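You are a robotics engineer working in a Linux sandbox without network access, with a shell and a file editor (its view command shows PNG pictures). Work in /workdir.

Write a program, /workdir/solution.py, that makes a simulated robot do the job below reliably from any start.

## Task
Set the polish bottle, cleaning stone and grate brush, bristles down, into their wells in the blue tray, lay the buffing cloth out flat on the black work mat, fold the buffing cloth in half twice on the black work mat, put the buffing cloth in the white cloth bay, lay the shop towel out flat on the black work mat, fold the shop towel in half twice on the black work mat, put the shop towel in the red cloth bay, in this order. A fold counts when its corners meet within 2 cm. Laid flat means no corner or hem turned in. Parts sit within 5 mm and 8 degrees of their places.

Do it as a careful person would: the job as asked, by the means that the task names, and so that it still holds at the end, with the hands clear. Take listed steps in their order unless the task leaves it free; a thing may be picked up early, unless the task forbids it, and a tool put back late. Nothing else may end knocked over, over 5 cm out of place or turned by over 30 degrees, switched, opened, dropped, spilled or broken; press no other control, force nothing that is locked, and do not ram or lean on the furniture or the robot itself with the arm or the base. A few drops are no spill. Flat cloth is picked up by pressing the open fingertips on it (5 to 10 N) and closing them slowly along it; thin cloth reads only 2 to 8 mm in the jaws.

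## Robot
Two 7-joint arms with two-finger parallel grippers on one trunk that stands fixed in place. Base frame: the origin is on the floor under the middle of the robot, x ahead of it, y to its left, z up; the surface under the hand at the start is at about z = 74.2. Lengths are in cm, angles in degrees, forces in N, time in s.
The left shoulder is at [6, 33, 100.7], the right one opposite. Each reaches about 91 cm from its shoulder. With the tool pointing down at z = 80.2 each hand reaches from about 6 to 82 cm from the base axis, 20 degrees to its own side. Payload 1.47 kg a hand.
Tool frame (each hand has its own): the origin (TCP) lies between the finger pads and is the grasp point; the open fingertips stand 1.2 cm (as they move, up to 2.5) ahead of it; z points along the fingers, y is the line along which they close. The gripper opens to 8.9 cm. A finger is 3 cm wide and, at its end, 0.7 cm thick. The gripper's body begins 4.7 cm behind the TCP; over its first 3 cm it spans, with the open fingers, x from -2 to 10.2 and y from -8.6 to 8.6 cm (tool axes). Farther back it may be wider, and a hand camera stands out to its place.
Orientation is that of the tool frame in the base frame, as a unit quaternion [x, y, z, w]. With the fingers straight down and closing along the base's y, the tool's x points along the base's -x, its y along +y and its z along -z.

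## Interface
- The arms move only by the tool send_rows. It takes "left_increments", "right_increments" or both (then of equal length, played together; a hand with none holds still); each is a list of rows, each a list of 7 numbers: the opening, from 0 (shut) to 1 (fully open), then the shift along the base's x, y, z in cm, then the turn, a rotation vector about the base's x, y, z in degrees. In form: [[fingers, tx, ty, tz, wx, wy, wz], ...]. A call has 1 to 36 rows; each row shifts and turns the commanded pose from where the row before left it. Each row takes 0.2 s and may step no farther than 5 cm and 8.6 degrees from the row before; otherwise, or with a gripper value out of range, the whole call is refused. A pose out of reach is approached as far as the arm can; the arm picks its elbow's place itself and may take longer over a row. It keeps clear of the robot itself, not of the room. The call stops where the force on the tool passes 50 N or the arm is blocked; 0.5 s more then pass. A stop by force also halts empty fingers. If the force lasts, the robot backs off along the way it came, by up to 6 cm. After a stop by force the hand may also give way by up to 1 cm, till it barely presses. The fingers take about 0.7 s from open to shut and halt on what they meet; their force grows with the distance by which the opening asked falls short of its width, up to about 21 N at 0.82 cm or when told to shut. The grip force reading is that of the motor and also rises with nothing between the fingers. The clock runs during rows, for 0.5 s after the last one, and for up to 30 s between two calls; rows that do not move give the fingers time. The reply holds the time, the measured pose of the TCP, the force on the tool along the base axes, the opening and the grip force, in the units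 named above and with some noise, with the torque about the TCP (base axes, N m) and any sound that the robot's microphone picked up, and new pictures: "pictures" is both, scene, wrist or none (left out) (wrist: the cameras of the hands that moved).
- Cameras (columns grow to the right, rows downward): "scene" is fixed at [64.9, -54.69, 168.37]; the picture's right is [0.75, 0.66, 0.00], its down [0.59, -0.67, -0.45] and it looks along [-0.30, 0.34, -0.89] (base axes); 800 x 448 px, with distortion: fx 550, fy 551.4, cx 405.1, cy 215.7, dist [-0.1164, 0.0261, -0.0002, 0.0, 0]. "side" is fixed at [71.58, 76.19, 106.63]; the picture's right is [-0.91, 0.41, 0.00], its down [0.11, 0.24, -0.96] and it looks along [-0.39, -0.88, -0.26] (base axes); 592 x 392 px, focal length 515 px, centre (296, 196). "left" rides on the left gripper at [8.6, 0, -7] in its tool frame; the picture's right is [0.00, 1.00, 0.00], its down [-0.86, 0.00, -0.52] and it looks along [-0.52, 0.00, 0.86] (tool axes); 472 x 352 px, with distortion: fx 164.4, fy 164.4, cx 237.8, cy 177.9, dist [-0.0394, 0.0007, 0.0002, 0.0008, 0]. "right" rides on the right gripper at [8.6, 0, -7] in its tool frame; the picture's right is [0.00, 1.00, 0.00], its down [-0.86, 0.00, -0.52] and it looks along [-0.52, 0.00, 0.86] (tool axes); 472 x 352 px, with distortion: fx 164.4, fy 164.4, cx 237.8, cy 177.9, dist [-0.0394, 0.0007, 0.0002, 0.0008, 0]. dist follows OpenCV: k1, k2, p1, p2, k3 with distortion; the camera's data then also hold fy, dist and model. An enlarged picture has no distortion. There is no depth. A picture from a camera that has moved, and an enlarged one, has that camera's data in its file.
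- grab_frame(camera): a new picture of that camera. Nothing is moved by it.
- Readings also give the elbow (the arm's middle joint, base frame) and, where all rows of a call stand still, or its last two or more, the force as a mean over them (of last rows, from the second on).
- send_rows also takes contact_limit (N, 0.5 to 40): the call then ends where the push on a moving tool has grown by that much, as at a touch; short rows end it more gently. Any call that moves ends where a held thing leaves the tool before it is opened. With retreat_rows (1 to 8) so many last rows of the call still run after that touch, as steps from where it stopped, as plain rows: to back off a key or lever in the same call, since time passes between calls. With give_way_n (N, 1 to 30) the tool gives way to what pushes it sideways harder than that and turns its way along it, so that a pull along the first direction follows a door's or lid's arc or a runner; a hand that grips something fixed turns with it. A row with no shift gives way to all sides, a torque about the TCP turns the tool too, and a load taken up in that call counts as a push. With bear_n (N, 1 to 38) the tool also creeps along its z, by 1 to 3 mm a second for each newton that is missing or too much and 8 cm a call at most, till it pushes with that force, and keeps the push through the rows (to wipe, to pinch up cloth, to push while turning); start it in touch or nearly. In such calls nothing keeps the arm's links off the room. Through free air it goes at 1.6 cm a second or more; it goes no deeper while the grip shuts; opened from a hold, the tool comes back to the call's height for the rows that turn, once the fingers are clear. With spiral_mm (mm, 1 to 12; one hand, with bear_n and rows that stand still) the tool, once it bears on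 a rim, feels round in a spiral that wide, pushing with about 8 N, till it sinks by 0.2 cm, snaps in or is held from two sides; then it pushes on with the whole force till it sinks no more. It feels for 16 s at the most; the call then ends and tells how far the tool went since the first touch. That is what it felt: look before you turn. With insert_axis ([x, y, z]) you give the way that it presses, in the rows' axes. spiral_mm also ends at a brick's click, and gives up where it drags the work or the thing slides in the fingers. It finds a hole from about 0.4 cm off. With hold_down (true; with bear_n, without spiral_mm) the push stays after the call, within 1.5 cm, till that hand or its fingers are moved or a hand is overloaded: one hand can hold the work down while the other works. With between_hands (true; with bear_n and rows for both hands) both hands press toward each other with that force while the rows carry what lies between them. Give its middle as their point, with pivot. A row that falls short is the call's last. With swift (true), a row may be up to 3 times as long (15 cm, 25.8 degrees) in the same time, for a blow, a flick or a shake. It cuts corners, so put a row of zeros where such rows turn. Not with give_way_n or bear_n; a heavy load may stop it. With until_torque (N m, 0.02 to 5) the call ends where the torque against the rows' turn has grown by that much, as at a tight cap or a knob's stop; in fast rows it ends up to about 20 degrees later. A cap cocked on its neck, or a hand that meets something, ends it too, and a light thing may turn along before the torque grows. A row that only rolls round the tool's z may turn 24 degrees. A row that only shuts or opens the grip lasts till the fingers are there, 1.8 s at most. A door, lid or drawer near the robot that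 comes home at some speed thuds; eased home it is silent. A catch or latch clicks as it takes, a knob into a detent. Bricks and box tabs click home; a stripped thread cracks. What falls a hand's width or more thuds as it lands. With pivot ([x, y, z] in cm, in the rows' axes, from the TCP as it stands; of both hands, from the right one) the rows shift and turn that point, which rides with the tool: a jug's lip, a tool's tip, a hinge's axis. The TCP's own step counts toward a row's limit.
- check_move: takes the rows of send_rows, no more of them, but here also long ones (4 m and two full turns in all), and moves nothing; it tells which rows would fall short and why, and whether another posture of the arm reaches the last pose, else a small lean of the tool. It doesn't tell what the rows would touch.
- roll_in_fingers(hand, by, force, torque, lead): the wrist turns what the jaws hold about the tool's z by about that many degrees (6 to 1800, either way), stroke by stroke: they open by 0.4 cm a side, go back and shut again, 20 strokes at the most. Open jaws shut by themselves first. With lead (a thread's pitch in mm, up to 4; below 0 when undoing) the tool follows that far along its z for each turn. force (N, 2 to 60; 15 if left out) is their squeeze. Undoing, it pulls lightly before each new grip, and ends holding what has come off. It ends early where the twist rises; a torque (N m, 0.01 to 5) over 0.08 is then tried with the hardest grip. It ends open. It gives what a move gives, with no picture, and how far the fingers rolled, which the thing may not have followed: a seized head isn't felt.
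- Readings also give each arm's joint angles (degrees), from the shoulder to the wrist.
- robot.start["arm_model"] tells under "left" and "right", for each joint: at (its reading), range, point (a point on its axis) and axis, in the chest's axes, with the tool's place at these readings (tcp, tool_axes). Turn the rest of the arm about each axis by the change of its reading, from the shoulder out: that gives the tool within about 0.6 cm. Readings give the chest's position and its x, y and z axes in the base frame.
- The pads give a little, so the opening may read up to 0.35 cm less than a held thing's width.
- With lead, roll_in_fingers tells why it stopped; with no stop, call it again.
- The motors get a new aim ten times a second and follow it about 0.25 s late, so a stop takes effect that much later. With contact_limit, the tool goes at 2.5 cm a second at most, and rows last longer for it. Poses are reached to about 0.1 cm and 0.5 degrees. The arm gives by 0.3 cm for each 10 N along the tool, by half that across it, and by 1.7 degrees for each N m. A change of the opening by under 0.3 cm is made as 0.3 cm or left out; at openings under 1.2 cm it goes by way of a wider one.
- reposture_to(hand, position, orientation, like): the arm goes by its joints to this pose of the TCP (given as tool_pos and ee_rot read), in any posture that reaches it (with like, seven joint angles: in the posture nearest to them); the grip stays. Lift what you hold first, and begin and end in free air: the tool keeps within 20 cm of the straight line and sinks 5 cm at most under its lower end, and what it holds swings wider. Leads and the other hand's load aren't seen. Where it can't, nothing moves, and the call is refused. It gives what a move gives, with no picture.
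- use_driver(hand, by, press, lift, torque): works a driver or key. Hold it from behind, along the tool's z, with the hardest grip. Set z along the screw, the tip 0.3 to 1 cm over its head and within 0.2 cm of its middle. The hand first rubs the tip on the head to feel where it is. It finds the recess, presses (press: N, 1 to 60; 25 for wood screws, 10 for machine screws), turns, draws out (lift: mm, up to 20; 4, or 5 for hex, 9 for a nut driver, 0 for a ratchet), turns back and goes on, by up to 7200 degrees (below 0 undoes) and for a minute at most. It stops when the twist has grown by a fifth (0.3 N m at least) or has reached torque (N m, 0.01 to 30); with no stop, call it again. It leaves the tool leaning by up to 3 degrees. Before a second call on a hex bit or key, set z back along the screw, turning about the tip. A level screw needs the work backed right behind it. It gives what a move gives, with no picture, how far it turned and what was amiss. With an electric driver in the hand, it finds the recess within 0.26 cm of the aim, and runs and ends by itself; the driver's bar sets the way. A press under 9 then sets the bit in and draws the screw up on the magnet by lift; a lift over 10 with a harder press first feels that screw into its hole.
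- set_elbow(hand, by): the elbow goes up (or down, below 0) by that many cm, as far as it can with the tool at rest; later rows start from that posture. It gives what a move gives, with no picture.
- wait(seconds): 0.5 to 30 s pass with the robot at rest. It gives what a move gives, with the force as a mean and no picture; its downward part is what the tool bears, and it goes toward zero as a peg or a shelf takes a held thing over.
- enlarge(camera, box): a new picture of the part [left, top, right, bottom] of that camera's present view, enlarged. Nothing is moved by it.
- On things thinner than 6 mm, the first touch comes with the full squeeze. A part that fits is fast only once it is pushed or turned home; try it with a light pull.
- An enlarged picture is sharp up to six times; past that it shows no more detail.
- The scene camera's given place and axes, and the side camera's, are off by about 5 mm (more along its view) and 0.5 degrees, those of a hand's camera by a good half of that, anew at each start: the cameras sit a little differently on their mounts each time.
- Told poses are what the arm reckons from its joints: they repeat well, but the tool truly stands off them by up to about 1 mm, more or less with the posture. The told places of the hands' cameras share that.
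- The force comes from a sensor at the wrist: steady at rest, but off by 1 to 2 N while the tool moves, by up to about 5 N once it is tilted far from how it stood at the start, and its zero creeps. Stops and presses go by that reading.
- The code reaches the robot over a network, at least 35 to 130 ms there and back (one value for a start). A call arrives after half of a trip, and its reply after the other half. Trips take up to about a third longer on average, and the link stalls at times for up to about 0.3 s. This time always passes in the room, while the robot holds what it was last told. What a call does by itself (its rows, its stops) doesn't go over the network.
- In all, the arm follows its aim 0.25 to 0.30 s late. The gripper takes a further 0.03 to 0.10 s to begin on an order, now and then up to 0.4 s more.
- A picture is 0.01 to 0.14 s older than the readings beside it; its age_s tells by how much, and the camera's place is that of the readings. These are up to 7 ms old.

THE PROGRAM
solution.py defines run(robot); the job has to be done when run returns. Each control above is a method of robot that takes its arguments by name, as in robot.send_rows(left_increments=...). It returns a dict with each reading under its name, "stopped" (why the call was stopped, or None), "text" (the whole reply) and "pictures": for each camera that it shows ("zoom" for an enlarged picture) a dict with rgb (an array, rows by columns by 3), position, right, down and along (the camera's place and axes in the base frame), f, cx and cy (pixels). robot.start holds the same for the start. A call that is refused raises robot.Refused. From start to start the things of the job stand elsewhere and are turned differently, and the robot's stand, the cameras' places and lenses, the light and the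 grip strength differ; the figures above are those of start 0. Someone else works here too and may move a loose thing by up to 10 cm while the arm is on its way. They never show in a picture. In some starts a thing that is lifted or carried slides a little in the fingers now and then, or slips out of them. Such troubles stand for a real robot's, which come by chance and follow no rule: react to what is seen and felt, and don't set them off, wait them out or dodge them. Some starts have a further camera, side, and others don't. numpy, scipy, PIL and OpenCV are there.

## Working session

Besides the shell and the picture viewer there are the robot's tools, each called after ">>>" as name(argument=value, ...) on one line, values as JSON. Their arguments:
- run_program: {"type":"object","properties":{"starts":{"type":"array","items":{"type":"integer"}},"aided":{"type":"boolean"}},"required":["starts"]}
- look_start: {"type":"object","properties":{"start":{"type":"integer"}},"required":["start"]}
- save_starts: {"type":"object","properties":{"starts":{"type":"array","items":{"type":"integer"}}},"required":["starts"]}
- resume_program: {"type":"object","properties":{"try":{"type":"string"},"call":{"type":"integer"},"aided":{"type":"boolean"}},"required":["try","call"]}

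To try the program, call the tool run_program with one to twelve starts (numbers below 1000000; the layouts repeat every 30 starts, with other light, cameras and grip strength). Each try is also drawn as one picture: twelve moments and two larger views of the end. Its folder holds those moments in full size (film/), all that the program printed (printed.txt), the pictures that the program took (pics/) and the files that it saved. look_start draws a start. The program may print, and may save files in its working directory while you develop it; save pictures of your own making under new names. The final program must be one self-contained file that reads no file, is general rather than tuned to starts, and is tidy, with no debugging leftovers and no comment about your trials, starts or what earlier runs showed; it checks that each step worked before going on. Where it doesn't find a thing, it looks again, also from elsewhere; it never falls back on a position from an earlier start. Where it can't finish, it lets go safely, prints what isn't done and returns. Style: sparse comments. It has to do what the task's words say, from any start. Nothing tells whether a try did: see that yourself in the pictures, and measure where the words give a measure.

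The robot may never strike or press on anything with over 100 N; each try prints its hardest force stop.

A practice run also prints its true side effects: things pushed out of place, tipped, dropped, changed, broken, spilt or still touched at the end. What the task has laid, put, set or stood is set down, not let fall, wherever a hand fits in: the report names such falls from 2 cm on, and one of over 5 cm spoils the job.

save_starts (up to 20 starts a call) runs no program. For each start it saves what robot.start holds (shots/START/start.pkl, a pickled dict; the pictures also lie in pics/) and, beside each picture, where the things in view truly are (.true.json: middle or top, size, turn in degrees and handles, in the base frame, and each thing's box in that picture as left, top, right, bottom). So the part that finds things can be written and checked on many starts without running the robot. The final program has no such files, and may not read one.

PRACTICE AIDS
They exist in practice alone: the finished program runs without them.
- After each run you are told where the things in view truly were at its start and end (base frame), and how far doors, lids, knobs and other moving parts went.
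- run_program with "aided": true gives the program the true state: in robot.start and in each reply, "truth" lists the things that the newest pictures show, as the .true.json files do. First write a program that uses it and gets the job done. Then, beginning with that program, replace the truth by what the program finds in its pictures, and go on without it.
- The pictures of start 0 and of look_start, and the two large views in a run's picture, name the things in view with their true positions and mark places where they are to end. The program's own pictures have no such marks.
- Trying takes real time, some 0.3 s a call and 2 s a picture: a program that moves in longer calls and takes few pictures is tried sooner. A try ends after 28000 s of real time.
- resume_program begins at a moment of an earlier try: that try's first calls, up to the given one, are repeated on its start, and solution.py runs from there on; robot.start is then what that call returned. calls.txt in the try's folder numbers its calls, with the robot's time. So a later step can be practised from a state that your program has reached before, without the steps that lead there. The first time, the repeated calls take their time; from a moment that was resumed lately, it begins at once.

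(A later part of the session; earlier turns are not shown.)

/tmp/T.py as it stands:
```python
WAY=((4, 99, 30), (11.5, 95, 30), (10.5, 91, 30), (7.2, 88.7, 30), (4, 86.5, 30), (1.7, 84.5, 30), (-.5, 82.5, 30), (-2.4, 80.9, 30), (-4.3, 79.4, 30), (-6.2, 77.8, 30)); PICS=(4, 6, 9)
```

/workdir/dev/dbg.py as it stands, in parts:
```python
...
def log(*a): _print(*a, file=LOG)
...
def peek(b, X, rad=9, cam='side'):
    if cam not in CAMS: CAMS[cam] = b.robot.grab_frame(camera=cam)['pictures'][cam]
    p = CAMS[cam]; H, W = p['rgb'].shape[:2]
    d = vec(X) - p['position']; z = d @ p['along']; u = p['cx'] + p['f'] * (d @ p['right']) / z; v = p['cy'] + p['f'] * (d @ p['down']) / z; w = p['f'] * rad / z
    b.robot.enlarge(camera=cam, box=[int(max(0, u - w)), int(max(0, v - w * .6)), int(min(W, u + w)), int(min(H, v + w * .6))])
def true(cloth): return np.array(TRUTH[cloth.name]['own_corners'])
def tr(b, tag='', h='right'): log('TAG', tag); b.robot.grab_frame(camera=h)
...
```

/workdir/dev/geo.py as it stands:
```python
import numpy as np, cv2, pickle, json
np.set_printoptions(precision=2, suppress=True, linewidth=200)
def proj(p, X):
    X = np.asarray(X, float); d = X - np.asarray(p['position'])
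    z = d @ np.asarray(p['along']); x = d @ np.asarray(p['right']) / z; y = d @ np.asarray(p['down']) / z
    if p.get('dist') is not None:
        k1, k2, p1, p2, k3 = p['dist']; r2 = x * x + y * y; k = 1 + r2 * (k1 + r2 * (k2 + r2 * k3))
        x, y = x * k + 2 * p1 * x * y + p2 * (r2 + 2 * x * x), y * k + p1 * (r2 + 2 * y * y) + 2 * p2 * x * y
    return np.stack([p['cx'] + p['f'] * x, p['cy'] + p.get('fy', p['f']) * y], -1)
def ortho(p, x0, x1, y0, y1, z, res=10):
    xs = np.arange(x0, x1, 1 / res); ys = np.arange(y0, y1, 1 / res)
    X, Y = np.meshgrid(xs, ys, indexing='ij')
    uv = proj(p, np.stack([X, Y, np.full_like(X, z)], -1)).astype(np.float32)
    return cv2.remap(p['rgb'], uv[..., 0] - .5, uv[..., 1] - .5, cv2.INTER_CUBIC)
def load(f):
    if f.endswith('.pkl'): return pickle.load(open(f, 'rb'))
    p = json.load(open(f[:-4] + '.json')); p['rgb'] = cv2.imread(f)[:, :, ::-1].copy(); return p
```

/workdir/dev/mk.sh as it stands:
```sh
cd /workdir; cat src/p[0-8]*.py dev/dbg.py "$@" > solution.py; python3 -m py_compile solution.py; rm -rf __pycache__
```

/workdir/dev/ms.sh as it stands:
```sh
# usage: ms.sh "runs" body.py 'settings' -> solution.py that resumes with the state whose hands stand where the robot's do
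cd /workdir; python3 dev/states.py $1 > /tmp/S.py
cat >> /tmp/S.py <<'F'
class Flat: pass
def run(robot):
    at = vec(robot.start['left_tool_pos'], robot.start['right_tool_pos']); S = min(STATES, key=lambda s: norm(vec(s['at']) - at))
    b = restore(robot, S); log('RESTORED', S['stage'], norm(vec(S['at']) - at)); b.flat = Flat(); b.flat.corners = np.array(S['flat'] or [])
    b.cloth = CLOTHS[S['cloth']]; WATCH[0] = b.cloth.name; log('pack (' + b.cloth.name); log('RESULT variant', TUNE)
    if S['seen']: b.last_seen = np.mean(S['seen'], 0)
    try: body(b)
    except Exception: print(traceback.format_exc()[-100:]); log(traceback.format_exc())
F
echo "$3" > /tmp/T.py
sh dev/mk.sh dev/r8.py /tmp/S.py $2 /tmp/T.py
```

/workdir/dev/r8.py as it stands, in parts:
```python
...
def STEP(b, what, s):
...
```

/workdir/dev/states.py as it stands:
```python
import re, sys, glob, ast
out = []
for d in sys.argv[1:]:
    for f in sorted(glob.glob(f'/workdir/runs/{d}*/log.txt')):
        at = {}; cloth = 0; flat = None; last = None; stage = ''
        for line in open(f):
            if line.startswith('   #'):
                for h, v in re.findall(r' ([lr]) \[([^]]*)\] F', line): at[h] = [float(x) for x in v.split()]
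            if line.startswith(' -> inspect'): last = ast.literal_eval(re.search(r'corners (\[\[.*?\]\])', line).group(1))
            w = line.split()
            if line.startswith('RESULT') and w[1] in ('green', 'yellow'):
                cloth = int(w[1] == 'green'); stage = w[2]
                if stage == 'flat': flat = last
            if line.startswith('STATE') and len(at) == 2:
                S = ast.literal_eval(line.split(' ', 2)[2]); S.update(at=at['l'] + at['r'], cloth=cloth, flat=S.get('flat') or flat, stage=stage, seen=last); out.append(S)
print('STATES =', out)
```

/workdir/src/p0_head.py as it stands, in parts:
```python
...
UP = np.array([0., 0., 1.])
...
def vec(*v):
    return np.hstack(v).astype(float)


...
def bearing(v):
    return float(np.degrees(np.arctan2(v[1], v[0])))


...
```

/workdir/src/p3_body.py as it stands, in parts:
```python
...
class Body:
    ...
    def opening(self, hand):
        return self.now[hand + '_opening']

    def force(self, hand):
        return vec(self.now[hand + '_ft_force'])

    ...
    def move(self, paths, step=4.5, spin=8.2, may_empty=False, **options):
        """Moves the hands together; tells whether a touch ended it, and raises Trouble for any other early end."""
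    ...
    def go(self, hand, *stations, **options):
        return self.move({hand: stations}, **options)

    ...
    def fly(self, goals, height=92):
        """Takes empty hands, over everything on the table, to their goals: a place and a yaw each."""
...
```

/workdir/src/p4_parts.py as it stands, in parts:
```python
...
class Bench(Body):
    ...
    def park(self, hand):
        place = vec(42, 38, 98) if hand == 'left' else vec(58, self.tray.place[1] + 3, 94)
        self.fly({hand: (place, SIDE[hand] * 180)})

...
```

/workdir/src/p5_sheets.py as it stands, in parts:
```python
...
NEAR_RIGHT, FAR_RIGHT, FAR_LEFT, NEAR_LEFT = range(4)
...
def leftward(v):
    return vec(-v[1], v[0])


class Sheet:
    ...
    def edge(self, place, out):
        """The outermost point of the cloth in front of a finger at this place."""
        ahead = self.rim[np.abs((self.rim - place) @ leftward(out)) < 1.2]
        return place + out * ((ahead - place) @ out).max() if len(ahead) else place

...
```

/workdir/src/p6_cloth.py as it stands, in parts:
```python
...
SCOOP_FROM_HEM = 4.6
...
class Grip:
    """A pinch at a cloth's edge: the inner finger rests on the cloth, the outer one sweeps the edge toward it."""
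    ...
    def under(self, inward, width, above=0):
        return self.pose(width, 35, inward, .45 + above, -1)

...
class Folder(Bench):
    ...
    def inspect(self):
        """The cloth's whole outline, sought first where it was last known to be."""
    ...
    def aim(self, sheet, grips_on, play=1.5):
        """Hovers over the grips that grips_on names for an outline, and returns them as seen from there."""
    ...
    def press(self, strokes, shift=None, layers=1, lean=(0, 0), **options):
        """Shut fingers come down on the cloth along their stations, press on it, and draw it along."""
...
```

```bash
cd /workdir; for n in 4 8 14 21; do echo == $n; grep -E "^RESULT|^PRINT" runs/102_start$n/log.txt | awk '/green/{f=1} f' | grep -v "seen\|ways" | sed 's/RESULT *//' | cut -c1-150 | head -44; done; for n in 1 13; do awk '/^crimp/{f=1} f{print substr($0,1,150); if(++k>9) exit}' runs/102_start$n/log.txt; done
```

```text
== 4
green flat #268 open 1.0 top 75.0 [[34.4,4.8,74.3],[34.8,-23.1,74.6],[62.9,-22.6,74.4],[62.3,4.9,74.3]]
green fold1 #291 [0.5,0.0,0.9] [0.2,-0.2,1.1] max 1.1
hem right [0.0,0.0]
hem left [-0.2,-0.1]
hook right op 0.21 2.34 gf 28.0
hook left op 0.21 0.32 gf 27.7
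behind 9.199999809265137 16
PRINT shop towel: a layer has stayed on the mat
green fold1 #323 [0.3,0.4,1.4] [-0.1,-0.7,1.1] max 1.5
hook right op 0.21 1.75 gf 23.5
hook left op 0.17 0.32 gf 22.9
behind 1.100000023841858 16
green fold2 #350 c0 [34.2,4.6,74.3] rel [[9.9,-10.9,1.6],[0.7,-0.4,0.4],[-0.3,-0.5,0.8]] max 14.8 xy 14.7
hook closed op 0.45 0.0 gf 27.9
green scooped #368 c0 [34.2,4.6,74.3] rel [[9.8,-11.3,2.3],[0.6,-1.3,0.6],[0.0,-0.1,0.9]] max 15.1 xy 15.0
green over #375 c0 [60.4,-50.5,87.2] rel [[-3.5,8.7,14.6],[-2.2,0.4,3.1],[-2.2,1.1,0.4]] max 17.4 xy 9.4
green bay #379 c0 [68.3,-52.2,75.5] rel [[-14.3,11.0,-1.0],[-2.8,1.2,-1.0],[-0.2,0.7,-1.0]] max 18.1 xy 18.0
green square #390 c0 [68.2,-49.9,74.7] rel [[-14.2,8.8,-0.2],[-2.7,-1.1,-0.1],[-0.1,-0.5,-0.2]] max 16.9 xy 16.9
== 8
green flat #261 open 1.0 top 75.0 [[32.4,5.6,74.3],[32.6,-22.4,74.7],[60.5,-22.4,74.3],[60.4,4.8,74.3]]
green fold1 #288 [-1.1,0.2,0.7] [-0.1,0.1,1.2] max 1.3
hem right [0.7,-3.6]
hem left [0.1,0.0]
green fold1 #300 [3.5,-3.2,0.0] [-0.7,-3.1,1.3] max 4.7
hem right [-3.2,-0.5]
hem left [-0.2,-3.2]
green fold1 #312 [0.6,-1.5,0.3] [-0.4,-1.3,1.2] max 1.8
hem right [-0.9,-1.8]
hem left [-0.4,-1.4]
green fold1 #324 [0.3,-1.3,0.5] [-0.5,-1.2,1.3] max 1.8
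hem right [-0.5,-1.9]
hem left [-0.4,-1.3]
green fold1 #336 [0.1,-1.2,0.4] [-0.5,-1.1,1.2] max 1.7
hook right op 0.23 0.0 gf 18.2
hook left op 0.23 0.29 gf 18.4
behind 11.5 16
PRINT shop towel: a layer has stayed on the mat
green fold1 #365 [-0.8,-0.5,0.8] [-0.8,-1.5,1.2] max 2.1
hook right op 0.23 1.77 gf 20.1
hook left op 0.23 0.36 gf 19.8
behind 9.699999809265137 16
PRINT shop towel: a layer has stayed on the mat
green fold1 #392 [-0.6,-1.2,1.7] [-1.7,-2.8,0.8] max 3.4
hook right op 0.23 1.79 gf 22.5
hook left op 0.23 0.96 gf 22.3
behind 4.0 16
PRINT shop towel: a layer has stayed on the mat
green fold1 #419 [-1.6,-2.1,1.3] [-2.0,-3.2,0.9] max 3.9
hook right op 0.23 1.77 gf 16.8
hook left op 0.23 0.47 gf 17.3
behind 0.0 16
green fold2 #449 c0 [32.9,4.8,74.3] rel [[6.3,-5.6,1.5],[0.9,4.8,0.5],[-1.9,-3.4,0.8]] max 11.8 xy 11.7
hook closed op 0.47 0.0 gf 22.2
green scooped #468 c0 [32.9,5.3,74.3] rel [[6.2,-6.6,1.5],[0.8,4.1,0.0],[-2.0,-3.2,0.9]] max 12.1 xy 12.0
green over #477 c0 [55.5,-53.6,90.4] rel [[-2.9,2.4,0.1],[-1.9,2.3,-3.6],[-1.9,0.2,2.1]] max 6.1 xy 3.8
green bay #482 c0 [60.2,-53.7,75.3] rel [[-0.2,1.6,-0.8],[2.9,2.2,1.1],[-2.5,-0.6,-0.8]] max 6.4 xy 6.1
green square #492 c0 [60.5,-52.2,75.1] rel [[-0.5,0.3,-0.3],[2.7,3.2,0.6],[-2.2,-1.2,-0.6]] max 6.7 xy 6.6
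== 14
green flat #282 open 1.0 top 75.5 [[35.0,9.5,74.3],[35.4,-18.2,74.7],[63.2,-17.1,74.8],[63.1,9.7,74.3]]
green fold1 #305 [-1.0,0.4,-0.3] [-0.2,-0.1,1.2] max 1.2
hem right [0.5,-3.6]
hem left [0.1,-0.3]
green fold1 #317 [2.1,-3.3,-0.5] [-0.7,-3.1,1.2] max 3.9
hem right [-1.9,-0.2]
hem left [-0.5,-3.5]
green fold1 #329 [0.3,-1.8,0.2] [-0.5,-1.4,1.1] max 1.8
hem right [-0.5,-1.3]
hem left [-0.6,-1.8]
green fold1 #341 [0.1,-1.6,0.3] [-0.5,-1.2,1.2] max 1.8
hem right [-0.3,-1.4]
hem left [-0.4,-1.7]
green fold1 #353 [0.0,-1.6,0.3] [-0.6,-1.2,1.2] max 1.8
PRINT shop towel: stopped in row 3 (right hand): the force on the tool passed its limit at 50 N (the readings are from after the stop); the commanded 
green fold1 #362 [0.0,-1.6,0.3] [-0.6,-1.2,1.2] max 1.8
hook right op 0.2 1.82 gf 28.0
PRINT shop towel: the two layers are not both in the fingers
green fold1 #377 [-0.1,-1.5,0.7] [-1.0,-1.7,1.1] max 2.3
hook right op 0.2 1.82 gf 22.4
PRINT shop towel: the two layers are not both in the fingers
green fold1 #392 [0.1,-1.8,0.8] [-1.0,-1.7,1.1] max 2.3
hook right op 0.2 1.82 gf 20.3
PRINT shop towel: the two layers are not both in the fingers
green fold1 #407 [0.0,-1.5,1.0] [-1.0,-1.7,1.1] max 2.3
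hook right op 0.2 1.82 gf 28.0
PRINT shop towel: the two layers are not both in the fingers
green fold1 #422 [0.0,-1.8,0.8] [-1.1,-1.8,1.1] max 2.4
hook right op 0.2 1.82 gf 28.1
PRINT shop towel: the two layers are not both in the fingers
== 21
green flat #315 open 1.0 top 74.9 [[35.4,15.0,74.3],[35.7,-12.7,74.6],[63.7,-12.7,74.3],[63.3,14.9,74.3]]
green fold1 #338 [-0.5,0.1,1.3] [-0.2,0.6,1.1] max 1.4
hem right [0.1,-0.5]
hem left [0.0,0.4]
hook right op 0.25 2.38 gf 22.1
hook left op 0.25 0.29 gf 22.0
behind 0.0 16
green fold2 #370 c0 [35.3,14.9,74.3] rel [[-0.7,-0.3,0.6],[-1.0,0.4,0.2],[-0.4,0.1,0.2]] max 1.1 xy 1.1
hook closed op 0.76 0.0 gf 21.3
hook closed op 0.43 0.0 gf 21.6
green scooped #390 c0 [35.3,14.9,74.3] rel [[-1.0,-1.8,0.7],[-1.1,-1.0,0.3],[-0.3,0.3,0.5]] max 2.2 xy 2.2
green over #395 c0 [61.9,-41.1,88.9] rel [[-2.1,0.3,3.6],[-1.2,-0.5,2.4],[-2.2,1.3,-0.3]] max 4.2 xy 2.6
green bay #399 c0 [66.6,-41.8,74.5] rel [[-4.8,-0.5,0.0],[-2.6,-0.6,0.3],[0.2,0.7,0.0]] max 5.1 xy 5.1
green square #409 c0 [66.1,-39.3,74.9] rel [[-4.3,-3.0,-0.3],[-2.1,-2.8,0.3],[0.3,-0.7,-0.4]] max 5.3 xy 5.2
crimp ([area 743 corners [[27.7, -11.8], [55.5, -12.9], [56.1, 14.5], [27.9, 15.7]] sides [27.77 27.43 28.19 27.49] gaps [0.22 0.44 0.56 0.25]])
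   #136 t244.1 send  r [29.63 -9.9  81.85] F[-0.2, 0.2, 0.0] op 0.0 gf 20.3 ey -33 j7 -134 J[45, -11, -1, 156, 0] 
pinch ({right:[[ 29.43 -11.86] yaw -3]})
   #137 t245.1 send  r [ 29.47 -11.59  77.51] F[0.3, -0.1, 0.1] op 3.39 gf 0.1 ey -31 j7 -137 J[44, -4, -2, 161, 2] 
   #138 t246.3 send  r [ 29.45 -11.54  76.85] F[0.0, -0.1, 0.2] op 3.39 gf 0.1 ey -31 j7 -139 J[45, -3, -2, 161, 3] 
   #139 t249.3 send {'bear_n': 6} r [ 29.51 -10.19  76.81] F[-2.9, -4.8, 19.2] op 0.7 gf 0.3 ey -30 j7 -138 J[46, -2, -2, 160, 4] 
   #140 t249.9 send  r [ 29.5  -10.18  76.84] F[-0.6, -0.3, 2.2] op 0.7 gf 0.1 ey -30 j7 -138 J[46, -2, -2, 160, 4] 1 (right hand): the held thing lef
   #141 t250.9 send  r [ 29.48 -10.2   76.84] F[-0.4, 0.2, 0.0] op 0.0 gf 20.5 ey -30 j7 -138 J[46, -2, -2, 160, 4] 
   #142 t252.3 send  r [ 29.53 -10.65  83.96] F[-0.4, 0.2, -0.3] op 1.79 gf 0.2 ey -35 j7 -134 J[44, -16, -1, 156, 0] 
aim ([area 743 corners [[27.7, -11.8], [55.5, -12.9], [56.1, 14.5], [27.9, 15.7]] sides [27.77 27.43 28.19 27.49] gaps [0.22 0.44 0.56 0.25]] )
crimp ([area 731 corners [[35.0, -21.6], [62.6, -22.9], [62.9, 4.7], [35.5, 6.0]] sides [27.63 27.58 27.49 27.66] gaps [0.21 0.35 0.39 0.27]])
   #101 t192.6 send  r [ 36.85 -19.71  81.84] F[0.3, 0.0, 0.1] op 0.0 gf 21.3 ey -34 j7 -152 J[35, -10, -12, 155, -4] 
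pinch ({right:[[ 36.7  -21.71] yaw -3]})
   #102 t193.6 send  r [ 36.69 -21.36  77.39] F[0.3, -0.1, 0.1] op 3.4 gf 0.0 ey -32 j7 -159 J[35, -2, -15, 158, 2] 
   #103 t194.8 send  r [ 36.66 -21.44  76.87] F[0.2, -0.1, 0.1] op 3.4 gf 0.1 ey -32 j7 -161 J[35, -1, -15, 159, 4] 
   #104 t197.8 send {'bear_n': 6} r [ 36.75 -20.11  76.86] F[1.3, 0.4, 1.5] op 0.53 gf 0.0 ey -31 j7 -160 J[36, 0, -14, 158, 6] 
   #105 t198.8 send  r [ 36.7  -20.07  76.87] F[-0.1, 0.6, 3.0] op 0.63 gf 0.1 ey -31 j7 -160 J[36, 0, -14, 158, 6] 2 (right hand): the held thing lef
   #106 t199.8 send  r [ 36.69 -20.09  76.84] F[0.0, -0.2, 0.3] op 0.0 gf 21.2 ey -31 j7 -160 J[36, 0, -14, 158, 6] 
   #107 t201.2 send  r [ 36.65 -20.6   83.96] F[0.3, -0.2, 0.0] op 1.82 gf 0.1 ey -35 j7 -152 J[34, -15, -12, 155, -4] 
aim ([area 731 corners [[35.0, -21.6], [62.6, -22.9], [62.9, 4.7], [35.5, 6.0]] sides [27.63 27.58 27.49 27.66] gaps [0.21 0.35 0.39 0.27]] )
```

```bash
cd /workdir; grep -E "^(fetch|spread|iron|first_fold| -> inspect|      true \[\[|PRINT)" runs/102_start2/log.txt | uniq | cut -c1-170 | head -30
```

```text
PRINT polish bottle: stopped in row 14 (right hand): the held thing left the tool; the commanded pose is now the measured one
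      true [[25.0,55.5,74.1],[25.4,29.5,74.1],[44.5,28.0,74.1],[45.3,54.0,74.1]] d [26.  19.2 26.  20.4 33.7 31.6] open 0.62 top 76.9
 -> inspect [area 438 corners [[26.1, 28.4], [44.2, 28.3], [45.0, 54.3], [25.4, 56.2]] sides [18.1  25.95 19.65 27.85] gaps [1.55 0.31 0.31 0.81]]
fetch ([area 438 corners [[26.1, 28.4], [44.2, 28.3], [45.0, 54.3], [25.4, 56.2]] sides [18.1  25.95 19.65 27.85] gaps [1.55 0.31 0.31 0.81]])
      true [[25.2,55.3,74.1],[22.6,28.5,74.2],[44.4,25.0,74.1],[47.0,51.7,74.1]] d [26.9 22.1 26.8 22.1 35.9 33.7] open 0.75 top 75.8
 -> inspect [area 527 corners [[22.4, 28.4], [44.2, 25.4], [46.8, 51.7], [25.6, 55.3]] sides [21.96 26.41 21.48 27.14] gaps [0.61 0.35 0.25 0.22]]
spread ([area 527 corners [[22.4, 28.4], [44.2, 25.4], [46.8, 51.7], [25.6, 55.3]] sides [21.96 26.41 21.48 27.14] gaps [0.61 0.35 0.25 0.22]])
      true [[35.4,21.7,74.3],[33.9,-6.2,74.3],[60.5,-7.9,74.3],[62.1,19.5,74.3]] d [27.9 26.7 27.4 26.8 38.8 38.2] open 0.95 top 75.6
 -> inspect [area 712 corners [[34.1, -5.9], [60.4, -8.2], [62.6, 19.2], [35.7, 21.6]] sides [26.38 27.52 27.09 27.56] gaps [0.06 0.23 0.37 0.15]]
spread ([area 712 corners [[34.1, -5.9], [60.4, -8.2], [62.6, 19.2], [35.7, 21.6]] sides [26.38 27.52 27.09 27.56] gaps [0.06 0.23 0.37 0.15]])
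      true [[35.2,22.1,74.1],[33.7,-5.7,74.3],[60.4,-7.1,74.3],[60.7,20.2,74.3]] d [27.8 26.7 27.3 25.6 38.6 37.4] open 0.95 top 75.6
 -> inspect [area 714 corners [[33.8, -5.5], [60.5, -7.5], [62.1, 20.1], [35.5, 22.0]] sides [26.78 27.61 26.68 27.55] gaps [0.18 0.24 0.43 0.14]]
spread ([area 714 corners [[33.8, -5.5], [60.5, -7.5], [62.1, 20.1], [35.5, 22.0]] sides [26.78 27.61 26.68 27.55] gaps [0.18 0.24 0.43 0.14]])
      true [[34.9,22.3,74.1],[33.5,-5.6,74.3],[60.1,-6.8,74.3],[59.8,20.5,74.3]] d [27.9 26.6 27.3 25.  38.5 37.1] open 0.95 top 75.7
 -> inspect [area 710 corners [[33.6, -5.5], [60.2, -7.3], [61.5, 20.4], [35.2, 22.2]] sides [26.67 27.71 26.33 27.72] gaps [0.15 0.34 0.6  0.17]]
spread ([area 710 corners [[33.6, -5.5], [60.2, -7.3], [61.5, 20.4], [35.2, 22.2]] sides [26.67 27.71 26.33 27.72] gaps [0.15 0.34 0.6  0.17]])
      true [[35.1,21.8,74.3],[33.8,-6.1,74.3],[60.5,-7.2,74.7],[60.1,20.2,74.3]] d [27.9 26.7 27.4 25.1 38.6 37.2] open 0.94 top 75.7
 -> inspect [area 708 corners [[33.9, -5.9], [60.8, -7.2], [61.8, 19.9], [35.4, 21.7]] sides [26.88 27.15 26.47 27.7 ] gaps [0.15 0.54 0.52 0.15]]
spread ([area 708 corners [[33.9, -5.9], [60.8, -7.2], [61.8, 19.9], [35.4, 21.7]] sides [26.88 27.15 26.47 27.7 ] gaps [0.15 0.54 0.52 0.15]])
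      true [[34.9,20.4,74.3],[35.5,-7.4,74.3],[61.8,-7.3,74.3],[60.0,20.2,74.3]] d [27.8 26.3 27.6 25.1 38.6 36.9] open 0.93 top 75.6
 -> inspect [area 696 corners [[35.7, -7.1], [62.3, -7.5], [61.4, 20.1], [35.0, 20.3]] sides [26.66 27.63 26.37 27.48] gaps [0.15 0.42 0.39 0.24]]
iron ([area 696 corners [[35.7, -7.1], [62.3, -7.5], [61.4, 20.1], [35.0, 20.3]] sides [26.66 27.63 26.37 27.48] gaps [0.15 0.42 0.39 0.24]])
      true [[33.8,20.6,74.3],[34.5,-7.5,74.3],[62.5,-6.6,74.8],[59.3,20.3,74.3]] d [28.1 28.  27.1 25.5 39.5 37.3] open 0.96 top 75.4
 -> inspect [area 716 corners [[34.5, -7.4], [62.7, -7.1], [60.6, 20.2], [34.0, 20.5]] sides [28.13 27.42 26.55 27.96] gaps [0.25 0.35 0.3  0.24]]
iron ([area 716 corners [[34.5, -7.4], [62.7, -7.1], [60.6, 20.2], [34.0, 20.5]] sides [28.13 27.42 26.55 27.96] gaps [0.25 0.35 0.3  0.24]])
      true [[33.4,20.5,74.3],[33.9,-7.6,74.3],[62.1,-6.8,74.4],[58.8,20.2,74.3]] d [28.1 28.2 27.2 25.4 39.6 37.3] open 0.98 top 75.4
 -> inspect [area 726 corners [[34.0, -7.5], [62.1, -7.1], [60.2, 20.2], [33.5, 20.5]] sides [28.13 27.4  26.65 27.98] gaps [0.16 0.41 0.27 0.23]]
spread ([area 726 corners [[34.0, -7.5], [62.1, -7.1], [60.2, 20.2], [33.5, 20.5]] sides [28.13 27.4  26.65 27.98] gaps [0.16 0.41 0.27 0.23]])
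      true [[35.8,22.4,74.1],[33.4,-5.6,74.3],[61.0,-7.4,74.5],[59.7,19.9,74.3]] d [28.1 27.7 27.3 24.  39.  36.6] open 0.95 top 75.6
 -> inspect [area 703 corners [[33.4, -5.5], [60.7, -7.7], [60.7, 19.9], [36.0, 22.3]] sides [27.35 27.61 24.86 27.93] gaps [0.2  0.19 0.24 0.14]]
```

```bash
cd /workdir; python3 dev/tb.py 099 yellow fold2,square,scooped,over,bay 2>&1 | cut -c1-200 | head -90; cat runs/101_start18/log.txt | grep RESULT | cut -c1-160
```

```text
 0 fol(-12,-18,17|-11,3,3|0,-1)2.8 squ(17,-7,19|-4,-9,3|1,1)2.6 squ(18,-6,18|-4,-9,3|1,1)2.7 squ(15,-5,18|-4,-9,3|1,1)2.5 sco(-4,-16,18|-9,6,3|1,1)2.7 ove(-20,39,34|-22,23,1|-2,12)5.5 bay(-29,-25,17|-
 3 fol(-4,-18,16|4,0,1|3,-1)2.5 squ(0,1,16|-11,9,-1|1,3)2.2 sco(2,-3,16|8,13,-1|2,1)2.4 ove(-6,23,24|-4,7,-2|-8,7)3.4 bay(-8,-24,17|-1,1,1|-5,1)3.0 squ(-3,7,17|5,16,0|-5,4)2.1 squ(8,-11,17|5,14,0|-5,3
 6 fol(-92,-151,14|3,-12,4|6,-6)17.7 squ(141,-91,18|3,12,1|-1,11)17.6 sco(-83,-148,15|12,-4,2|11,1)17.7 ove(-70,27,138|-12,0,8|1,11)15.7 bay(-48,-111,18|-17,-7,2|-2,-7)12.2
 9 fol(-6,-4,13|8,4,10|10,-1)2.1 sco(-2,-12,14|7,4,11|9,1)2.1 ove(-20,24,23|-9,17,4|-6,11)3.9 bay(0,-29,29|11,-8,9|10,-5)4.1 squ(11,-1,17|20,13,16|18,7)2.9 squ(25,-21,23|25,4,2|14,8)4.0 squ(3,3,15|24,
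10 fol(-9,-12,14|-1,-1,10|5,-4)2.1 squ(6,-1,14|-2,3,10|4,5)1.5 sco(0,-14,14|0,5,10|3,-1)2.0 ove(-13,17,29|-24,13,0|-15,11)3.6 bay(-16,-29,15|-25,-1,13|-14,3)3.6 squ(-7,-12,17|-24,3,14|-12,4)2.8 squ(-5
12 fol(-10,-13,14|0,-2,11|1,-4)2.2 squ(9,-1,14|1,1,10|3,1)1.7 sco(-1,-13,14|0,1,11|0,-1)1.9 ove(-8,38,32|-16,17,3|-6,10)5.0 bay(2,-33,12|-9,-6,10|-2,-3)3.5 squ(-7,-5,15|-9,4,12|-3,3)1.7
16 fol(-6,-9,13|5,2,9|-1,-3)1.7 sco(-5,-14,14|4,1,10|-2,-3)2.0 ove(-15,26,28|-4,21,11|-7,12)4.1 bay(15,-30,11|20,-11,8|19,-6)3.5 squ(15,-7,14|19,-2,9|20,-3)2.2
17 fol(-3,-4,15|6,1,4|-5,2)1.6 sco(-2,-8,15|5,2,6|-6,3)1.7 fol(-34,-41,-22|-13,-9,-22|4,0)5.8 sco(-39,-43,-16|-21,-10,-16|1,0)6.0 ove(10,-25,23|-4,-9,6|11,0)3.7 bay(-2,-43,-1|-3,-8,0|11,2)4.7
18 fol(-2,-4,13|0,2,11|-4,-3)1.4 sco(0,-6,12|-1,5,10|-4,-1)1.3 ove(-19,29,25|-19,24,2|-12,9)4.3 bay(-25,-19,10|-25,2,8|-15,2)3.3 squ(1,-14,14|-3,7,11|-9,6)2.6 squ(-3,-7,12|-7,11,11|-10,6)1.8 squ(-2,-7
19 fol(-14,0,13|7,11,4|5,-6)2.5 squ(0,0,15|-12,7,4|6,5)1.9 sco(1,-3,15|8,10,5|5,-6)1.8 ove(-13,28,29|-6,8,15|-3,7)4.2 bay(-5,-31,14|6,-20,7|7,-17)3.4 squ(7,-19,13|10,-12,7|11,-12)2.4
25 fol(-12,-16,18|-4,1,2|-3,0)2.7 squ(3,6,18|-10,9,-1|-1,-3)2.3 sco(5,-7,17|9,10,-1|-3,1)2.5 ove(-54,83,14|-19,33,-17|-7,35)10.0 bay(-13,-6,-18|6,24,-15|4,15)3.6 squ(-6,19,1|1,29,5|0,12)2.9 squ(-7,32,
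26 fol(-3,-4,17|2,2,9|-7,-1)1.8 sco(-1,-8,16|1,4,9|-7,0)1.8 ove(-26,23,20|-28,12,-2|-22,3)4.0 bay(-19,-18,11|-20,3,8|-15,6)2.8 squ(-4,-6,12|-9,9,9|-10,11)2.2
RESULT variant {'delta': 0, 'under': 0, 'twist': 0, 'left': 3.4, 'flip': 1}
RESULT yellow fold2 #3 c0 [35.8,15.1,74.3] rel [[0.2,-0.4,1.3],[0.0,0.2,1.1],[0.4,-0.3,0.2]] max 1.4 xy 0.6
RESULT   seen area 183 sides [14.9 13.7 14.  13.5] gaps [0.5 0.7 1.2 0.4] corners [[34.4,1.8],[49.3,1.0],[49.9,14.7],[35.9,15.2]]
RESULT   hook closed op 0.32 0.0 gf 11.9
RESULT yellow scooped #15 c0 [35.8,15.1,74.3] rel [[0.1,-1.3,1.4],[0.0,0.2,1.1],[0.4,-0.2,0.2]] max 1.9 xy 1.5
RESULT over at 19
RESULT over tip (0.0,1.8,27.1) (-1.1,8.5,14.6) (0.1,6.9,14.6) (0.7,6.2,14.8) (0.9,6.2,17.0)
RESULT 0 tip (5.2,1.8,22.4) (4.5,7.7,9.6) (5.6,6.3,9.8) (6.4,5.9,10.2) (6.7,5.9,12.5)
RESULT 1 tip (12.7,1.8,18.4) (13.1,7.9,5.5) (13.8,6.4,5.8) (14.6,5.9,6.2) (14.7,6.0,8.6)
RESULT 2 tip (11.7,1.9,14.5) (11.5,7.8,1.6) (12.5,6.3,1.9) (13.4,6.0,2.3) (13.5,6.0,4.7)
RESULT 3 tip (8.5,1.8,12.1) (10.0,7.8,-0.3) (10.4,6.2,-0.3) (11.1,5.6,-0.1) (11.0,5.8,2.3)
RESULT 4 tip (5.2,1.8,10.0) (9.2,8.0,-0.3) (11.2,5.9,-0.3) (12.6,5.7,-0.3) (11.5,5.9,2.0)
RESULT 5 tip (2.9,1.9,7.9) (9.2,8.0,-0.3) (11.1,5.9,-0.3) (12.7,5.8,0.1) (11.4,6.1,2.6)
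RESULT 6 tip (0.8,1.9,5.9) (10.8,9.0,1.1) (11.7,7.2,2.0) (12.1,6.5,2.3) (9.6,6.5,3.9)
RESULT 7 tip (-1.3,1.8,4.4) (7.2,9.1,3.1) (7.5,7.9,3.2) (8.2,7.5,3.4) (6.3,7.2,2.2)
RESULT 8 tip (-3.0,1.8,2.8) (8.0,9.0,0.9) (8.0,7.4,1.1) (8.3,6.6,1.1) (5.9,6.5,1.4)
RESULT 9 tip (-5.0,1.8,1.3) (6.7,9.0,0.7) (6.7,7.2,1.2) (6.9,6.5,1.2) (4.5,6.5,1.4)
RESULT end tip (-7.6,1.8,15.1) (6.7,9.0,0.7) (6.7,7.2,1.2) (6.9,6.5,1.2) (4.6,6.5,1.5)
RESULT yellow bay #48 c0 [34.8,-44.3,75.1] rel [[2.1,2.5,0.8],[-0.2,2.5,0.5],[0.0,1.8,0.5]] max 3.4 xy 3.3
```

```bash
cd /workdir; cat dev/pk.py; grep -h "CLOSE2 green fold2\|CLOSE2 green bay\|CLOSE2 green square" runs/102_start21/log.txt runs/102_start4/log.txt; grep -h "CLOSE2 green" runs/098_start*/log.txt | head -5; ls runs/098_start2 | head -20; python3 dev/tb.py 098 green fold2,scooped,over,bay,square | cut -c1-220
```

```text
import sys; sys.path.insert(0,'/workdir/dev')
from geo import *
# usage: pk.py cols width files...
cols, w = int(sys.argv[1]), int(sys.argv[2]); ims = []
for f in sys.argv[3:]:
    im = load(f)['rgb'][:, :, ::-1]; im = cv2.resize(im, (w, int(im.shape[0] * w / im.shape[1])), interpolation=cv2.INTER_CUBIC if w > im.shape[1] else cv2.INTER_AREA)
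    cv2.putText(im, '/'.join(f.split('/')[-2:])[4:-4], (4, 14), 0, .5, (0, 255, 255), 1); ims.append(im)
h = max(i.shape[0] for i in ims); ims = [np.vstack([i, np.zeros((h - i.shape[0], w, 3), np.uint8)]) for i in ims]
ims += [np.zeros((h, w, 3), np.uint8)] * (-len(ims) % cols)
cv2.imwrite('/workdir/view/m.png', np.vstack([np.hstack(ims[i:i + cols]) for i in range(0, len(ims), cols)]))
CLOSE2 green fold2 right 374 [34.91, 15.0] [[-1.0, -0.0], [0.054, 0.999]]
CLOSE2 green bay right 402 [66.81, -42.69] [[-0.003, -1.0], [1.0, -0.003]]
CLOSE2 green square right 412 [66.81, -42.69] [[-0.003, -1.0], [1.0, -0.003]]
CLOSE2 green fold2 right 354 [34.15, 4.64] [[-0.999, 0.033], [0.022, 1.0]]
CLOSE2 green bay right 382 [68.59, -52.29] [[-0.002, -1.0], [1.0, -0.002]]
CLOSE2 green square right 393 [68.59, -52.29] [[-0.002, -1.0], [1.0, -0.002]]
CLOSE2 green flat right 277 [69.69, -14.19] [[1.0, 0.027], [0.027, -1.0]]
CLOSE2 green flat left 279 [69.14, 13.64] [[1.0, 0.027], [-0.016, 1.0]]
CLOSE2 green flat right 282 [41.35, -14.65] [[-1.0, -0.027], [0.027, -1.0]]
CLOSE2 green fold1 right 311 [41.35, -14.65] [[-1.0, -0.011], [0.022, -1.0]]
CLOSE2 green fold1 left 313 [40.71, 13.43] [[-1.0, -0.011], [0.032, 0.999]]
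calls.txt
film
film.png
log.txt
pics
printed.txt
solution.py
v003.pkl
v005.pkl
v007.pkl
v009.pkl
v011.pkl
v013.pkl
v026.pkl
v028.pkl
v030.pkl
v032.pkl
v044.pkl
v046.pkl
v048.pkl
 2 fol(2,-1,6|3,7,3|2,1)0.9 sco(1,-10,6|2,5,3|2,1)1.5 ove(-5,31,26|-15,20,4|-12,21)4.1 bay(-11,-19,6|-22,2,4|-16,5)2.5 squ(-6,-2,4|-19,11,3|-14,11)2.2
 5 fol(2,-1,6|4,7,3|2,0)0.9 sco(3,-15,6|-1,3,3|0,2)1.9 ove(12,24,26|2,16,6|7,15)3.7 bay(0,-22,7|-7,-3,5|-2,-2)2.3 squ(-8,-1,13|-12,7,1|-6,2)1.5
 6 fol(-129,-110,23|-7,21,2|13,-13)18.0 sco(-132,-108,31|-6,16,0|15,-14)17.9 ove(-37,24,87|-4,15,-10|11,8)10.3 bay(-35,-77,4|-5,13,4|11,-18)9.5 squ(13,11,29|8,25,28|23,8)3.8
 7 fol(-1,-3,5|5,4,1|2,-2)1.0 sco(6,-18,4|3,0,3|2,-1)1.9 ove(-14,33,9|-16,25,-7|-12,23)3.7 bay(-24,-5,7|-23,9,4|-17,8)2.5 squ(2,3,5|-1,17,1|-4,16)1.7
11 fol(2,0,4|-4,23,0|6,-4)2.9 sco(3,-12,4|-5,22,0|5,-3)3.5 ove(-1,27,23|-11,10,-14|1,17)4.2 bay(1,-21,4|-11,12,10|3,-10)3.6 squ(5,6,22|-5,6,7|11,-5)2.3 squ(-5,8,28|-12,6,8|9,-3)3.0
12 fol(-97,-121,24|3,-4,2|-4,4)15.7 sco(-94,-123,18|1,3,1|-7,14)16.3 ove(-44,43,49|-56,41,-93|-121,-58)20.1 bay(-29,-26,-13|-90,20,-29|-105,-92)14.3 squ(4,-17,13|-80,4,-32|-100,-106)14.9
15 fol(-1,-4,5|-3,11,0|3,-4)1.6 sco(-1,-16,11|-4,4,7|0,-13)2.1 ove(-9,32,29|-12,14,6|-7,18)4.4 bay(-14,-22,6|-21,1,3|-10,-2)2.7 squ(-4,-2,8|-13,12,0|-8,3)1.8
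16
17
18 fol(-101,-110,22|-6,-4,2|8,-18)15.1 sco(-96,-115,32|-12,4,0|7,-11)15.3 ove(-91,31,142|-8,18,-4|10,9)17.1 bay(-103,-124,31|-6,6,0|11,-18)16.5 squ(-33,-24,76|-14,-4,4|0,-11)8.6 squ(-34,-17,74|-14,-4,5|0,-10)8.3 squ(-30,
20 fol(1,-2,4|-3,17,0|4,-3)2.1 sco(8,-18,4|-3,7,2|3,1)2.7 ove(-12,18,23|-16,7,-3|3,11)3.2 bay(-7,-23,5|-16,3,6|7,-4)2.8 squ(5,-3,4|-7,14,1|8,0)2.1
21 fol(-2,16,5|4,25,-2|17,-4)3.2 sco(6,16,5|4,27,-2|17,-2)3.2 ove(-1,20,-4|-8,18,-24|7,18)3.1 bay(-1,6,7|-2,24,0|9,-6)3.3 squ(4,18,9|1,29,0|11,-4)3.5 squ(5,17,9|1,29,0|12,-3)3.4 squ(5,18,8|1,29,0|12,-3)3.4
```

```bash
cd /workdir; cat > dev/a3.py <<'E'
def body(b):
    self = b
    sheet = b.inspect(); STEP(b, 'fold2', sheet); b.park('left')
    out = sheet.outs[0]
    base = [true(b.cloth)]
    def note(tag, pic=False):
        tr(b); c = true(b.cloth); d = c - base[0]
        log('RESULT', tag, *[f'({-d[k, :2] @ out:.1f},{-d[k, :2] @ leftward(out):.1f},{d[k, 2]:.1f})' for k in (0, 3, 2, 1)], 'op', b.opening('right'), 'FL', b.force('left').round(1), 'FR', b.force('right').round(1))
        if pic: peek(b, b.place('right') + vec(0, 4, -2), 8, 'side' if 'side' in b.robot.start.get('pictures', {}) else 'scene')
    for n, V in enumerate(TRIALS):
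        base[0] = true(b.cloth); log('RESULT trial', V)
        place = sheet.corners[NEAR_LEFT] + leftward(out) * SCOOP_FROM_HEM + out * 13
        grip = self.aim(sheet, lambda s: {'right': Grip(s.edge(place, out), out, bearing(out) + 90)})['right']
        self.go('right', grip.under(-1, 4.5, 5), grip.under(-.8, 4.5, .6), dict(grip.under(-.6, 4.5), rows=3))
        pin, yaw = sheet.edge(place, -out) + out * V.get('at', 3.9), bearing(out) + 360
        self.fly({'left': (vec(pin - out * 5, 86), yaw)}, 88)
        self.press({'left': ([(pin, 1.2), (pin, .3)], yaw)}, None, 4, out * 12, hold_down=True)
        if V['pin'] > 3: self.move({'left': [dict(rows=3)]}, bear_n=V['pin'], hold_down=True, may_empty=True)
        note('pinned')
        self.go('right', dict(grip.under(1.5, 4.5), rows=6), dict(rows=1), may_empty=True); note('under', n == 0)
        for k, (depth, width, above) in enumerate(V['way']):
            self.go('right', dict(grip.under(depth, width, above), rows=4), dict(rows=1), may_empty=True); note(f'w{width}', n == 0)
        self.go('right', dict(width=0), may_empty=True); note('shut', n == 0)
        self.go('left', dict(by=.6 * UP, rows=2), dict(by=vec(-out, 3)), dict(by=vec(-out * 14, 12), lean=(0, 0)), may_empty=True); note('unpinned')
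        self.go('right', dict(grip.under(1.8, 3), rows=4), dict(grip.under(-1, 4.5), rows=4), grip.under(-1, 4.5, 5), dict(z=88, lean=(0, 0)), may_empty=True); note('released')
        sheet = b.inspect(); b.park('left')
E
sh dev/ms.sh "099_start18" dev/a3.py "TRIALS=[dict(pin=3,way=[(1.65,2.6,0),(1.75,1.8,0),(1.8,1.3,0),(1.8,.8,0)]),dict(pin=12,at=5,way=[(1.65,2.6,0),(1.8,1.3,0),(1.8,.8,0)]),dict(pin=12,at=5,way=[(2.2,4,0),(2.6,3.5,1.2),(2.6,1.3,1.2)])]"
```

```text
(no output)
```

>>> resume_program(try="099_start18", call=176, aided=true)

```text
start 18: the program ran to its end; ended at 428 s after 95 calls; force stops 0; side effects: none; picture: runs/103_start18/film.png
truly, at the start (base frame, cm): polish bottle middle [60.8, -11.6, 80.1], turned -29.0 degrees; cleaning stone middle [53.4, 3.0, 76.3], turned 70.0 degrees; grate brush middle [44.5, -7.0, 76.1], turned 7.0 degrees; buffing cloth middle [42.0, 32.6, 74.6], its own corners [[31.5, 46.2, 74.1], [33.3, 19.6, 74.1], [51.9, 19.1, 74.1], [51.5, 45.3, 74.1]], 62% lying open; black work mat top [50.6, -1.1, 74.2], turned -90.0 degrees; white cloth bay top [41.6, -35.3, 74.3], turned -90.0 degrees; shop towel middle [68.8, 37.0, 74.9], its own corners [[59.8, 49.4, 74.1], [57.8, 23.4, 74.2], [79.8, 25.5, 74.1], [78.1, 51.2, 74.1]], 60% lying open; red cloth bay top [59.6, -35.3, 74.3], turned -90.0 degrees; care kit tray middle [50.6, -32.1, 75.5], turned -90.0 degrees
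truly, at the end (base frame, cm): polish bottle middle [37.9, -22.5, 80.3], turned -24.0 degrees; cleaning stone middle [46.5, -22.5, 76.5], turned 90.0 degrees; grate brush middle [60.1, -22.6, 76.3], turned -91.0 degrees; buffing cloth middle [42.3, 8.4, 74.7], its own corners [[35.7, 15.2, 74.3], [35.9, 14.4, 75.6], [36.0, 15.7, 75.3], [36.4, 15.2, 74.4]], 26% lying open; black work mat top [50.6, -1.1, 74.2], turned -90.0 degrees; white cloth bay top [41.6, -35.3, 74.3], turned -90.0 degrees; shop towel middle [68.8, 37.0, 74.9], its own corners [[59.8, 49.4, 74.1], [57.8, 23.4, 74.2], [79.8, 25.5, 74.1], [78.1, 51.2, 74.1]], 60% lying open; red cloth bay top [59.6, -35.3, 74.3], turned -90.0 degrees; care kit tray middle [50.6, -32.1, 75.5], turned -90.0 degrees
```

```bash
cd /workdir; d=$(ls -d runs/103*); grep -E "RESULT|Trace|Error|PRINT" $d/log.txt | cut -c1-170; ls $d/*.pkl | tr '\n' ' '; grep -n zoom $d/log.txt
```

```text
RESULT variant {'flip': 1, 'bite': 3.4}
RESULT yellow fold2 #3 c0 [35.8,15.1,74.3] rel [[0.2,-0.4,1.3],[0.0,0.2,1.1],[0.4,-0.3,0.2]] max 1.4 xy 0.6
RESULT   seen area 184 sides [14.9 13.9 14.2 13.5] gaps [0.5 0.8 1.3 0.4] corners [[34.5,1.8],[49.3,0.9],[50.1,14.8],[35.9,15.2]]
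RESULT trial {'pin': 3, 'way': [(1.65, 2.6, 0), (1.75, 1.8, 0), (1.8, 1.3, 0), (1.8, 0.8, 0)]}
RESULT pinned (0.0,0.0,0.0) (0.0,0.0,0.0) (0.0,0.0,0.0) (0.0,0.0,0.0) op 4.48 FL [-0.5  0.   0. ] FR [0.4 0.2 0.2]
RESULT under (0.0,0.0,0.0) (0.0,0.0,0.0) (-0.1,-0.0,0.0) (0.0,0.0,0.0) op 4.51 FL [-0.7  0.4  2.3] FR [0.2 0.4 0.4]
RESULT w2.6 (0.0,0.0,0.0) (0.0,0.0,0.0) (-0.1,-0.0,0.0) (0.0,0.0,0.0) op 2.55 FL [-0.6  0.4  2.5] FR [0.4 0.2 0.2]
RESULT w1.8 (0.0,0.0,0.0) (0.0,0.0,0.0) (0.0,0.0,0.0) (0.0,0.0,0.0) op 1.71 FL [-0.6  0.4  2.4] FR [0.3 0.1 0.5]
RESULT w1.3 (0.0,0.0,0.0) (0.0,0.0,0.0) (0.0,0.0,0.0) (0.0,0.0,0.0) op 1.05 FL [-0.6  0.2  2.4] FR [0.2 0.2 0.6]
RESULT w0.8 (0.0,0.0,0.0) (0.0,0.0,0.0) (0.0,0.0,0.0) (-0.3,-0.0,0.1) op 0.73 FL [-1.2 -0.4  3.4] FR [0.4 1.1 0.8]
RESULT shut (0.0,0.0,0.0) (0.0,0.0,0.0) (0.0,0.0,0.0) (-0.5,-0.1,0.3) op 0.28 FL [-0.8 -1.3  2.8] FR [0.  2.5 0.2]
RESULT unpinned (0.0,0.0,0.0) (0.1,-0.1,0.0) (0.1,0.0,0.0) (-0.7,0.0,0.1) op 0.28 FL [-0.5  0.  -0.2] FR [0.2 0.  0.1]
RESULT released (0.0,0.0,0.0) (0.2,-0.1,0.0) (0.2,0.0,0.0) (-0.7,0.1,0.1) op 4.51 FL [-0.5  0.2 -0.4] FR [0.3 0.3 0. ]
RESULT trial {'pin': 12, 'at': 5, 'way': [(1.65, 2.6, 0), (1.8, 1.3, 0), (1.8, 0.8, 0)]}
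RESULT pinned (0.0,0.0,0.0) (0.0,0.0,0.0) (-0.1,-0.1,-0.1) (0.0,-0.2,0.0) op 4.48 FL [-3.2  2.5 13.9] FR [-0.1  0.5  0.3]
RESULT under (0.0,0.0,0.0) (0.0,0.0,0.0) (-0.1,-0.1,-0.1) (0.0,-0.3,0.0) op 4.48 FL [-3.5  3.9 12.1] FR [-0.4 -3.9  0.1]
RESULT w2.6 (0.0,0.0,0.0) (0.0,0.0,0.0) (-0.1,-0.1,-0.1) (0.0,-0.2,0.0) op 2.55 FL [-2.8  2.2 11.8] FR [-0.2  0.2  0.7]
RESULT w1.3 (0.0,0.0,0.0) (0.0,0.0,0.0) (-0.1,-0.1,-0.1) (0.0,-0.2,0.0) op 1.23 FL [-2.1  1.9 11.4] FR [-0.3  0.1  0.5]
RESULT w0.8 (0.0,0.0,0.0) (0.0,0.0,0.0) (-0.1,-0.1,-0.1) (0.0,-0.3,0.0) op 0.84 FL [-2.   1.8 11.1] FR [0.  0.2 0.4]
RESULT shut (0.0,0.0,0.0) (0.0,0.0,0.0) (-0.1,-0.1,-0.1) (0.0,-0.2,0.0) op 0.35 FL [-2.1  1.8 11.1] FR [0.2 1.  3.5]
RESULT unpinned (0.0,0.0,0.0) (0.0,0.0,0.0) (-0.1,-0.1,0.0) (-0.1,-0.0,-0.1) op 0.35 FL [-0.6 -0.2 -0.4] FR [0.  0.5 3.4]
RESULT released (0.1,0.0,0.0) (0.1,0.0,0.0) (0.1,-0.1,0.0) (0.1,0.0,-0.1) op 4.48 FL [-0.4 -0.1 -0.2] FR [-0.3 -0.1  0. ]
RESULT trial {'pin': 12, 'at': 5, 'way': [(2.2, 4, 0), (2.6, 3.5, 1.2), (2.6, 1.3, 1.2)]}
RESULT pinned (0.0,0.0,0.0) (0.0,0.0,0.0) (0.0,-0.1,0.0) (-0.1,-0.2,0.1) op 4.48 FL [-3.9  3.3 14.1] FR [-0.2  0.4  0.1]
RESULT under (0.0,0.0,0.0) (0.0,0.0,0.0) (0.0,-0.1,0.0) (-0.1,-0.2,0.0) op 4.44 FL [-1.4  2.3  7.5] FR [-0.4 -1.7 -2.2]
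RESULT w4 (0.0,0.0,0.0) (0.0,-0.1,0.0) (-0.1,-0.1,0.0) (0.0,-0.2,0.0) op 4.09 FL [-4.   4.3 13.4] FR [-0.3 -3.4 -2.8]
RESULT w3.5 (-0.0,0.1,0.0) (0.0,0.0,0.0) (0.0,0.0,0.0) (0.1,-0.2,0.0) op 3.6 FL [-2.   3.  13.5] FR [  1.4  -2.6 -13.2]
RESULT w1.3 (0.0,0.0,0.0) (0.0,0.0,0.0) (0.0,0.0,-0.1) (0.1,-0.3,0.0) op 1.29 FL [-2.2  1.7 11.8] FR [0.2 0.3 0.1]
RESULT shut (0.0,0.0,0.0) (0.0,-0.1,0.0) (0.0,-0.1,-0.1) (0.1,-0.3,0.0) op 0.32 FL [-2.5  1.8 12.7] FR [0.4 0.5 0.2]
RESULT unpinned (-0.0,0.1,0.0) (0.1,0.0,0.0) (0.1,0.0,-0.1) (0.2,-0.1,0.0) op 0.32 FL [-0.5  0.1 -0.4] FR [0.2 0.2 0.4]
RESULT released (-0.0,0.1,0.0) (0.1,-0.1,-0.1) (0.1,-0.1,-0.1) (0.3,-0.1,0.0) op 4.48 FL [-0.6  0.3 -0.4] FR [0.1 0.  0.1]
runs/103_start18/v002.pkl runs/103_start18/v003.pkl runs/103_start18/v006.pkl runs/103_start18/v012.pkl runs/103_start18/v014.pkl runs/103_start18/v015.pkl runs/103_start18/v016.pkl runs/103_start18/v018.pkl runs/103_start18/v019.pkl runs/103_start18/v021.pkl runs/103_start18/v022.pkl runs/103_start18/v024.pkl runs/103_start18/v025.pkl runs/103_start18/v027.pkl runs/103_start18/v028.pkl runs/103_start18/v030.pkl runs/103_start18/v031.pkl runs/103_start18/v033.pkl runs/103_start18/v035.pkl runs/103_start18/v038.pkl runs/103_start18/v039.pkl runs/103_start18/v043.pkl runs/103_start18/v049.pkl runs/103_start18/v051.pkl runs/103_start18/v053.pkl runs/103_start18/v055.pkl runs/103_start18/v057.pkl runs/103_start18/v059.pkl runs/103_start18/v061.pkl runs/103_start18/v063.pkl runs/103_start18/v066.pkl runs/103_start18/v067.pkl runs/103_start18/v070.pkl runs/103_start18/v076.pkl runs/103_start18/v078.pkl runs/103_start18/v080.pkl runs/103_start18/v082.pkl runs/103_start18/v084.pkl runs/103_start18/v086.pkl runs/103_start18/v088.pkl runs/103_start18/v090.pkl runs/103_start18/v093.pkl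 runs/103_start18/v094.pkl 34:   #16 zoom scene
40:   #19 zoom scene
46:   #22 zoom scene
52:   #25 zoom scene
58:   #28 zoom scene
65:   #31 zoom scene
```

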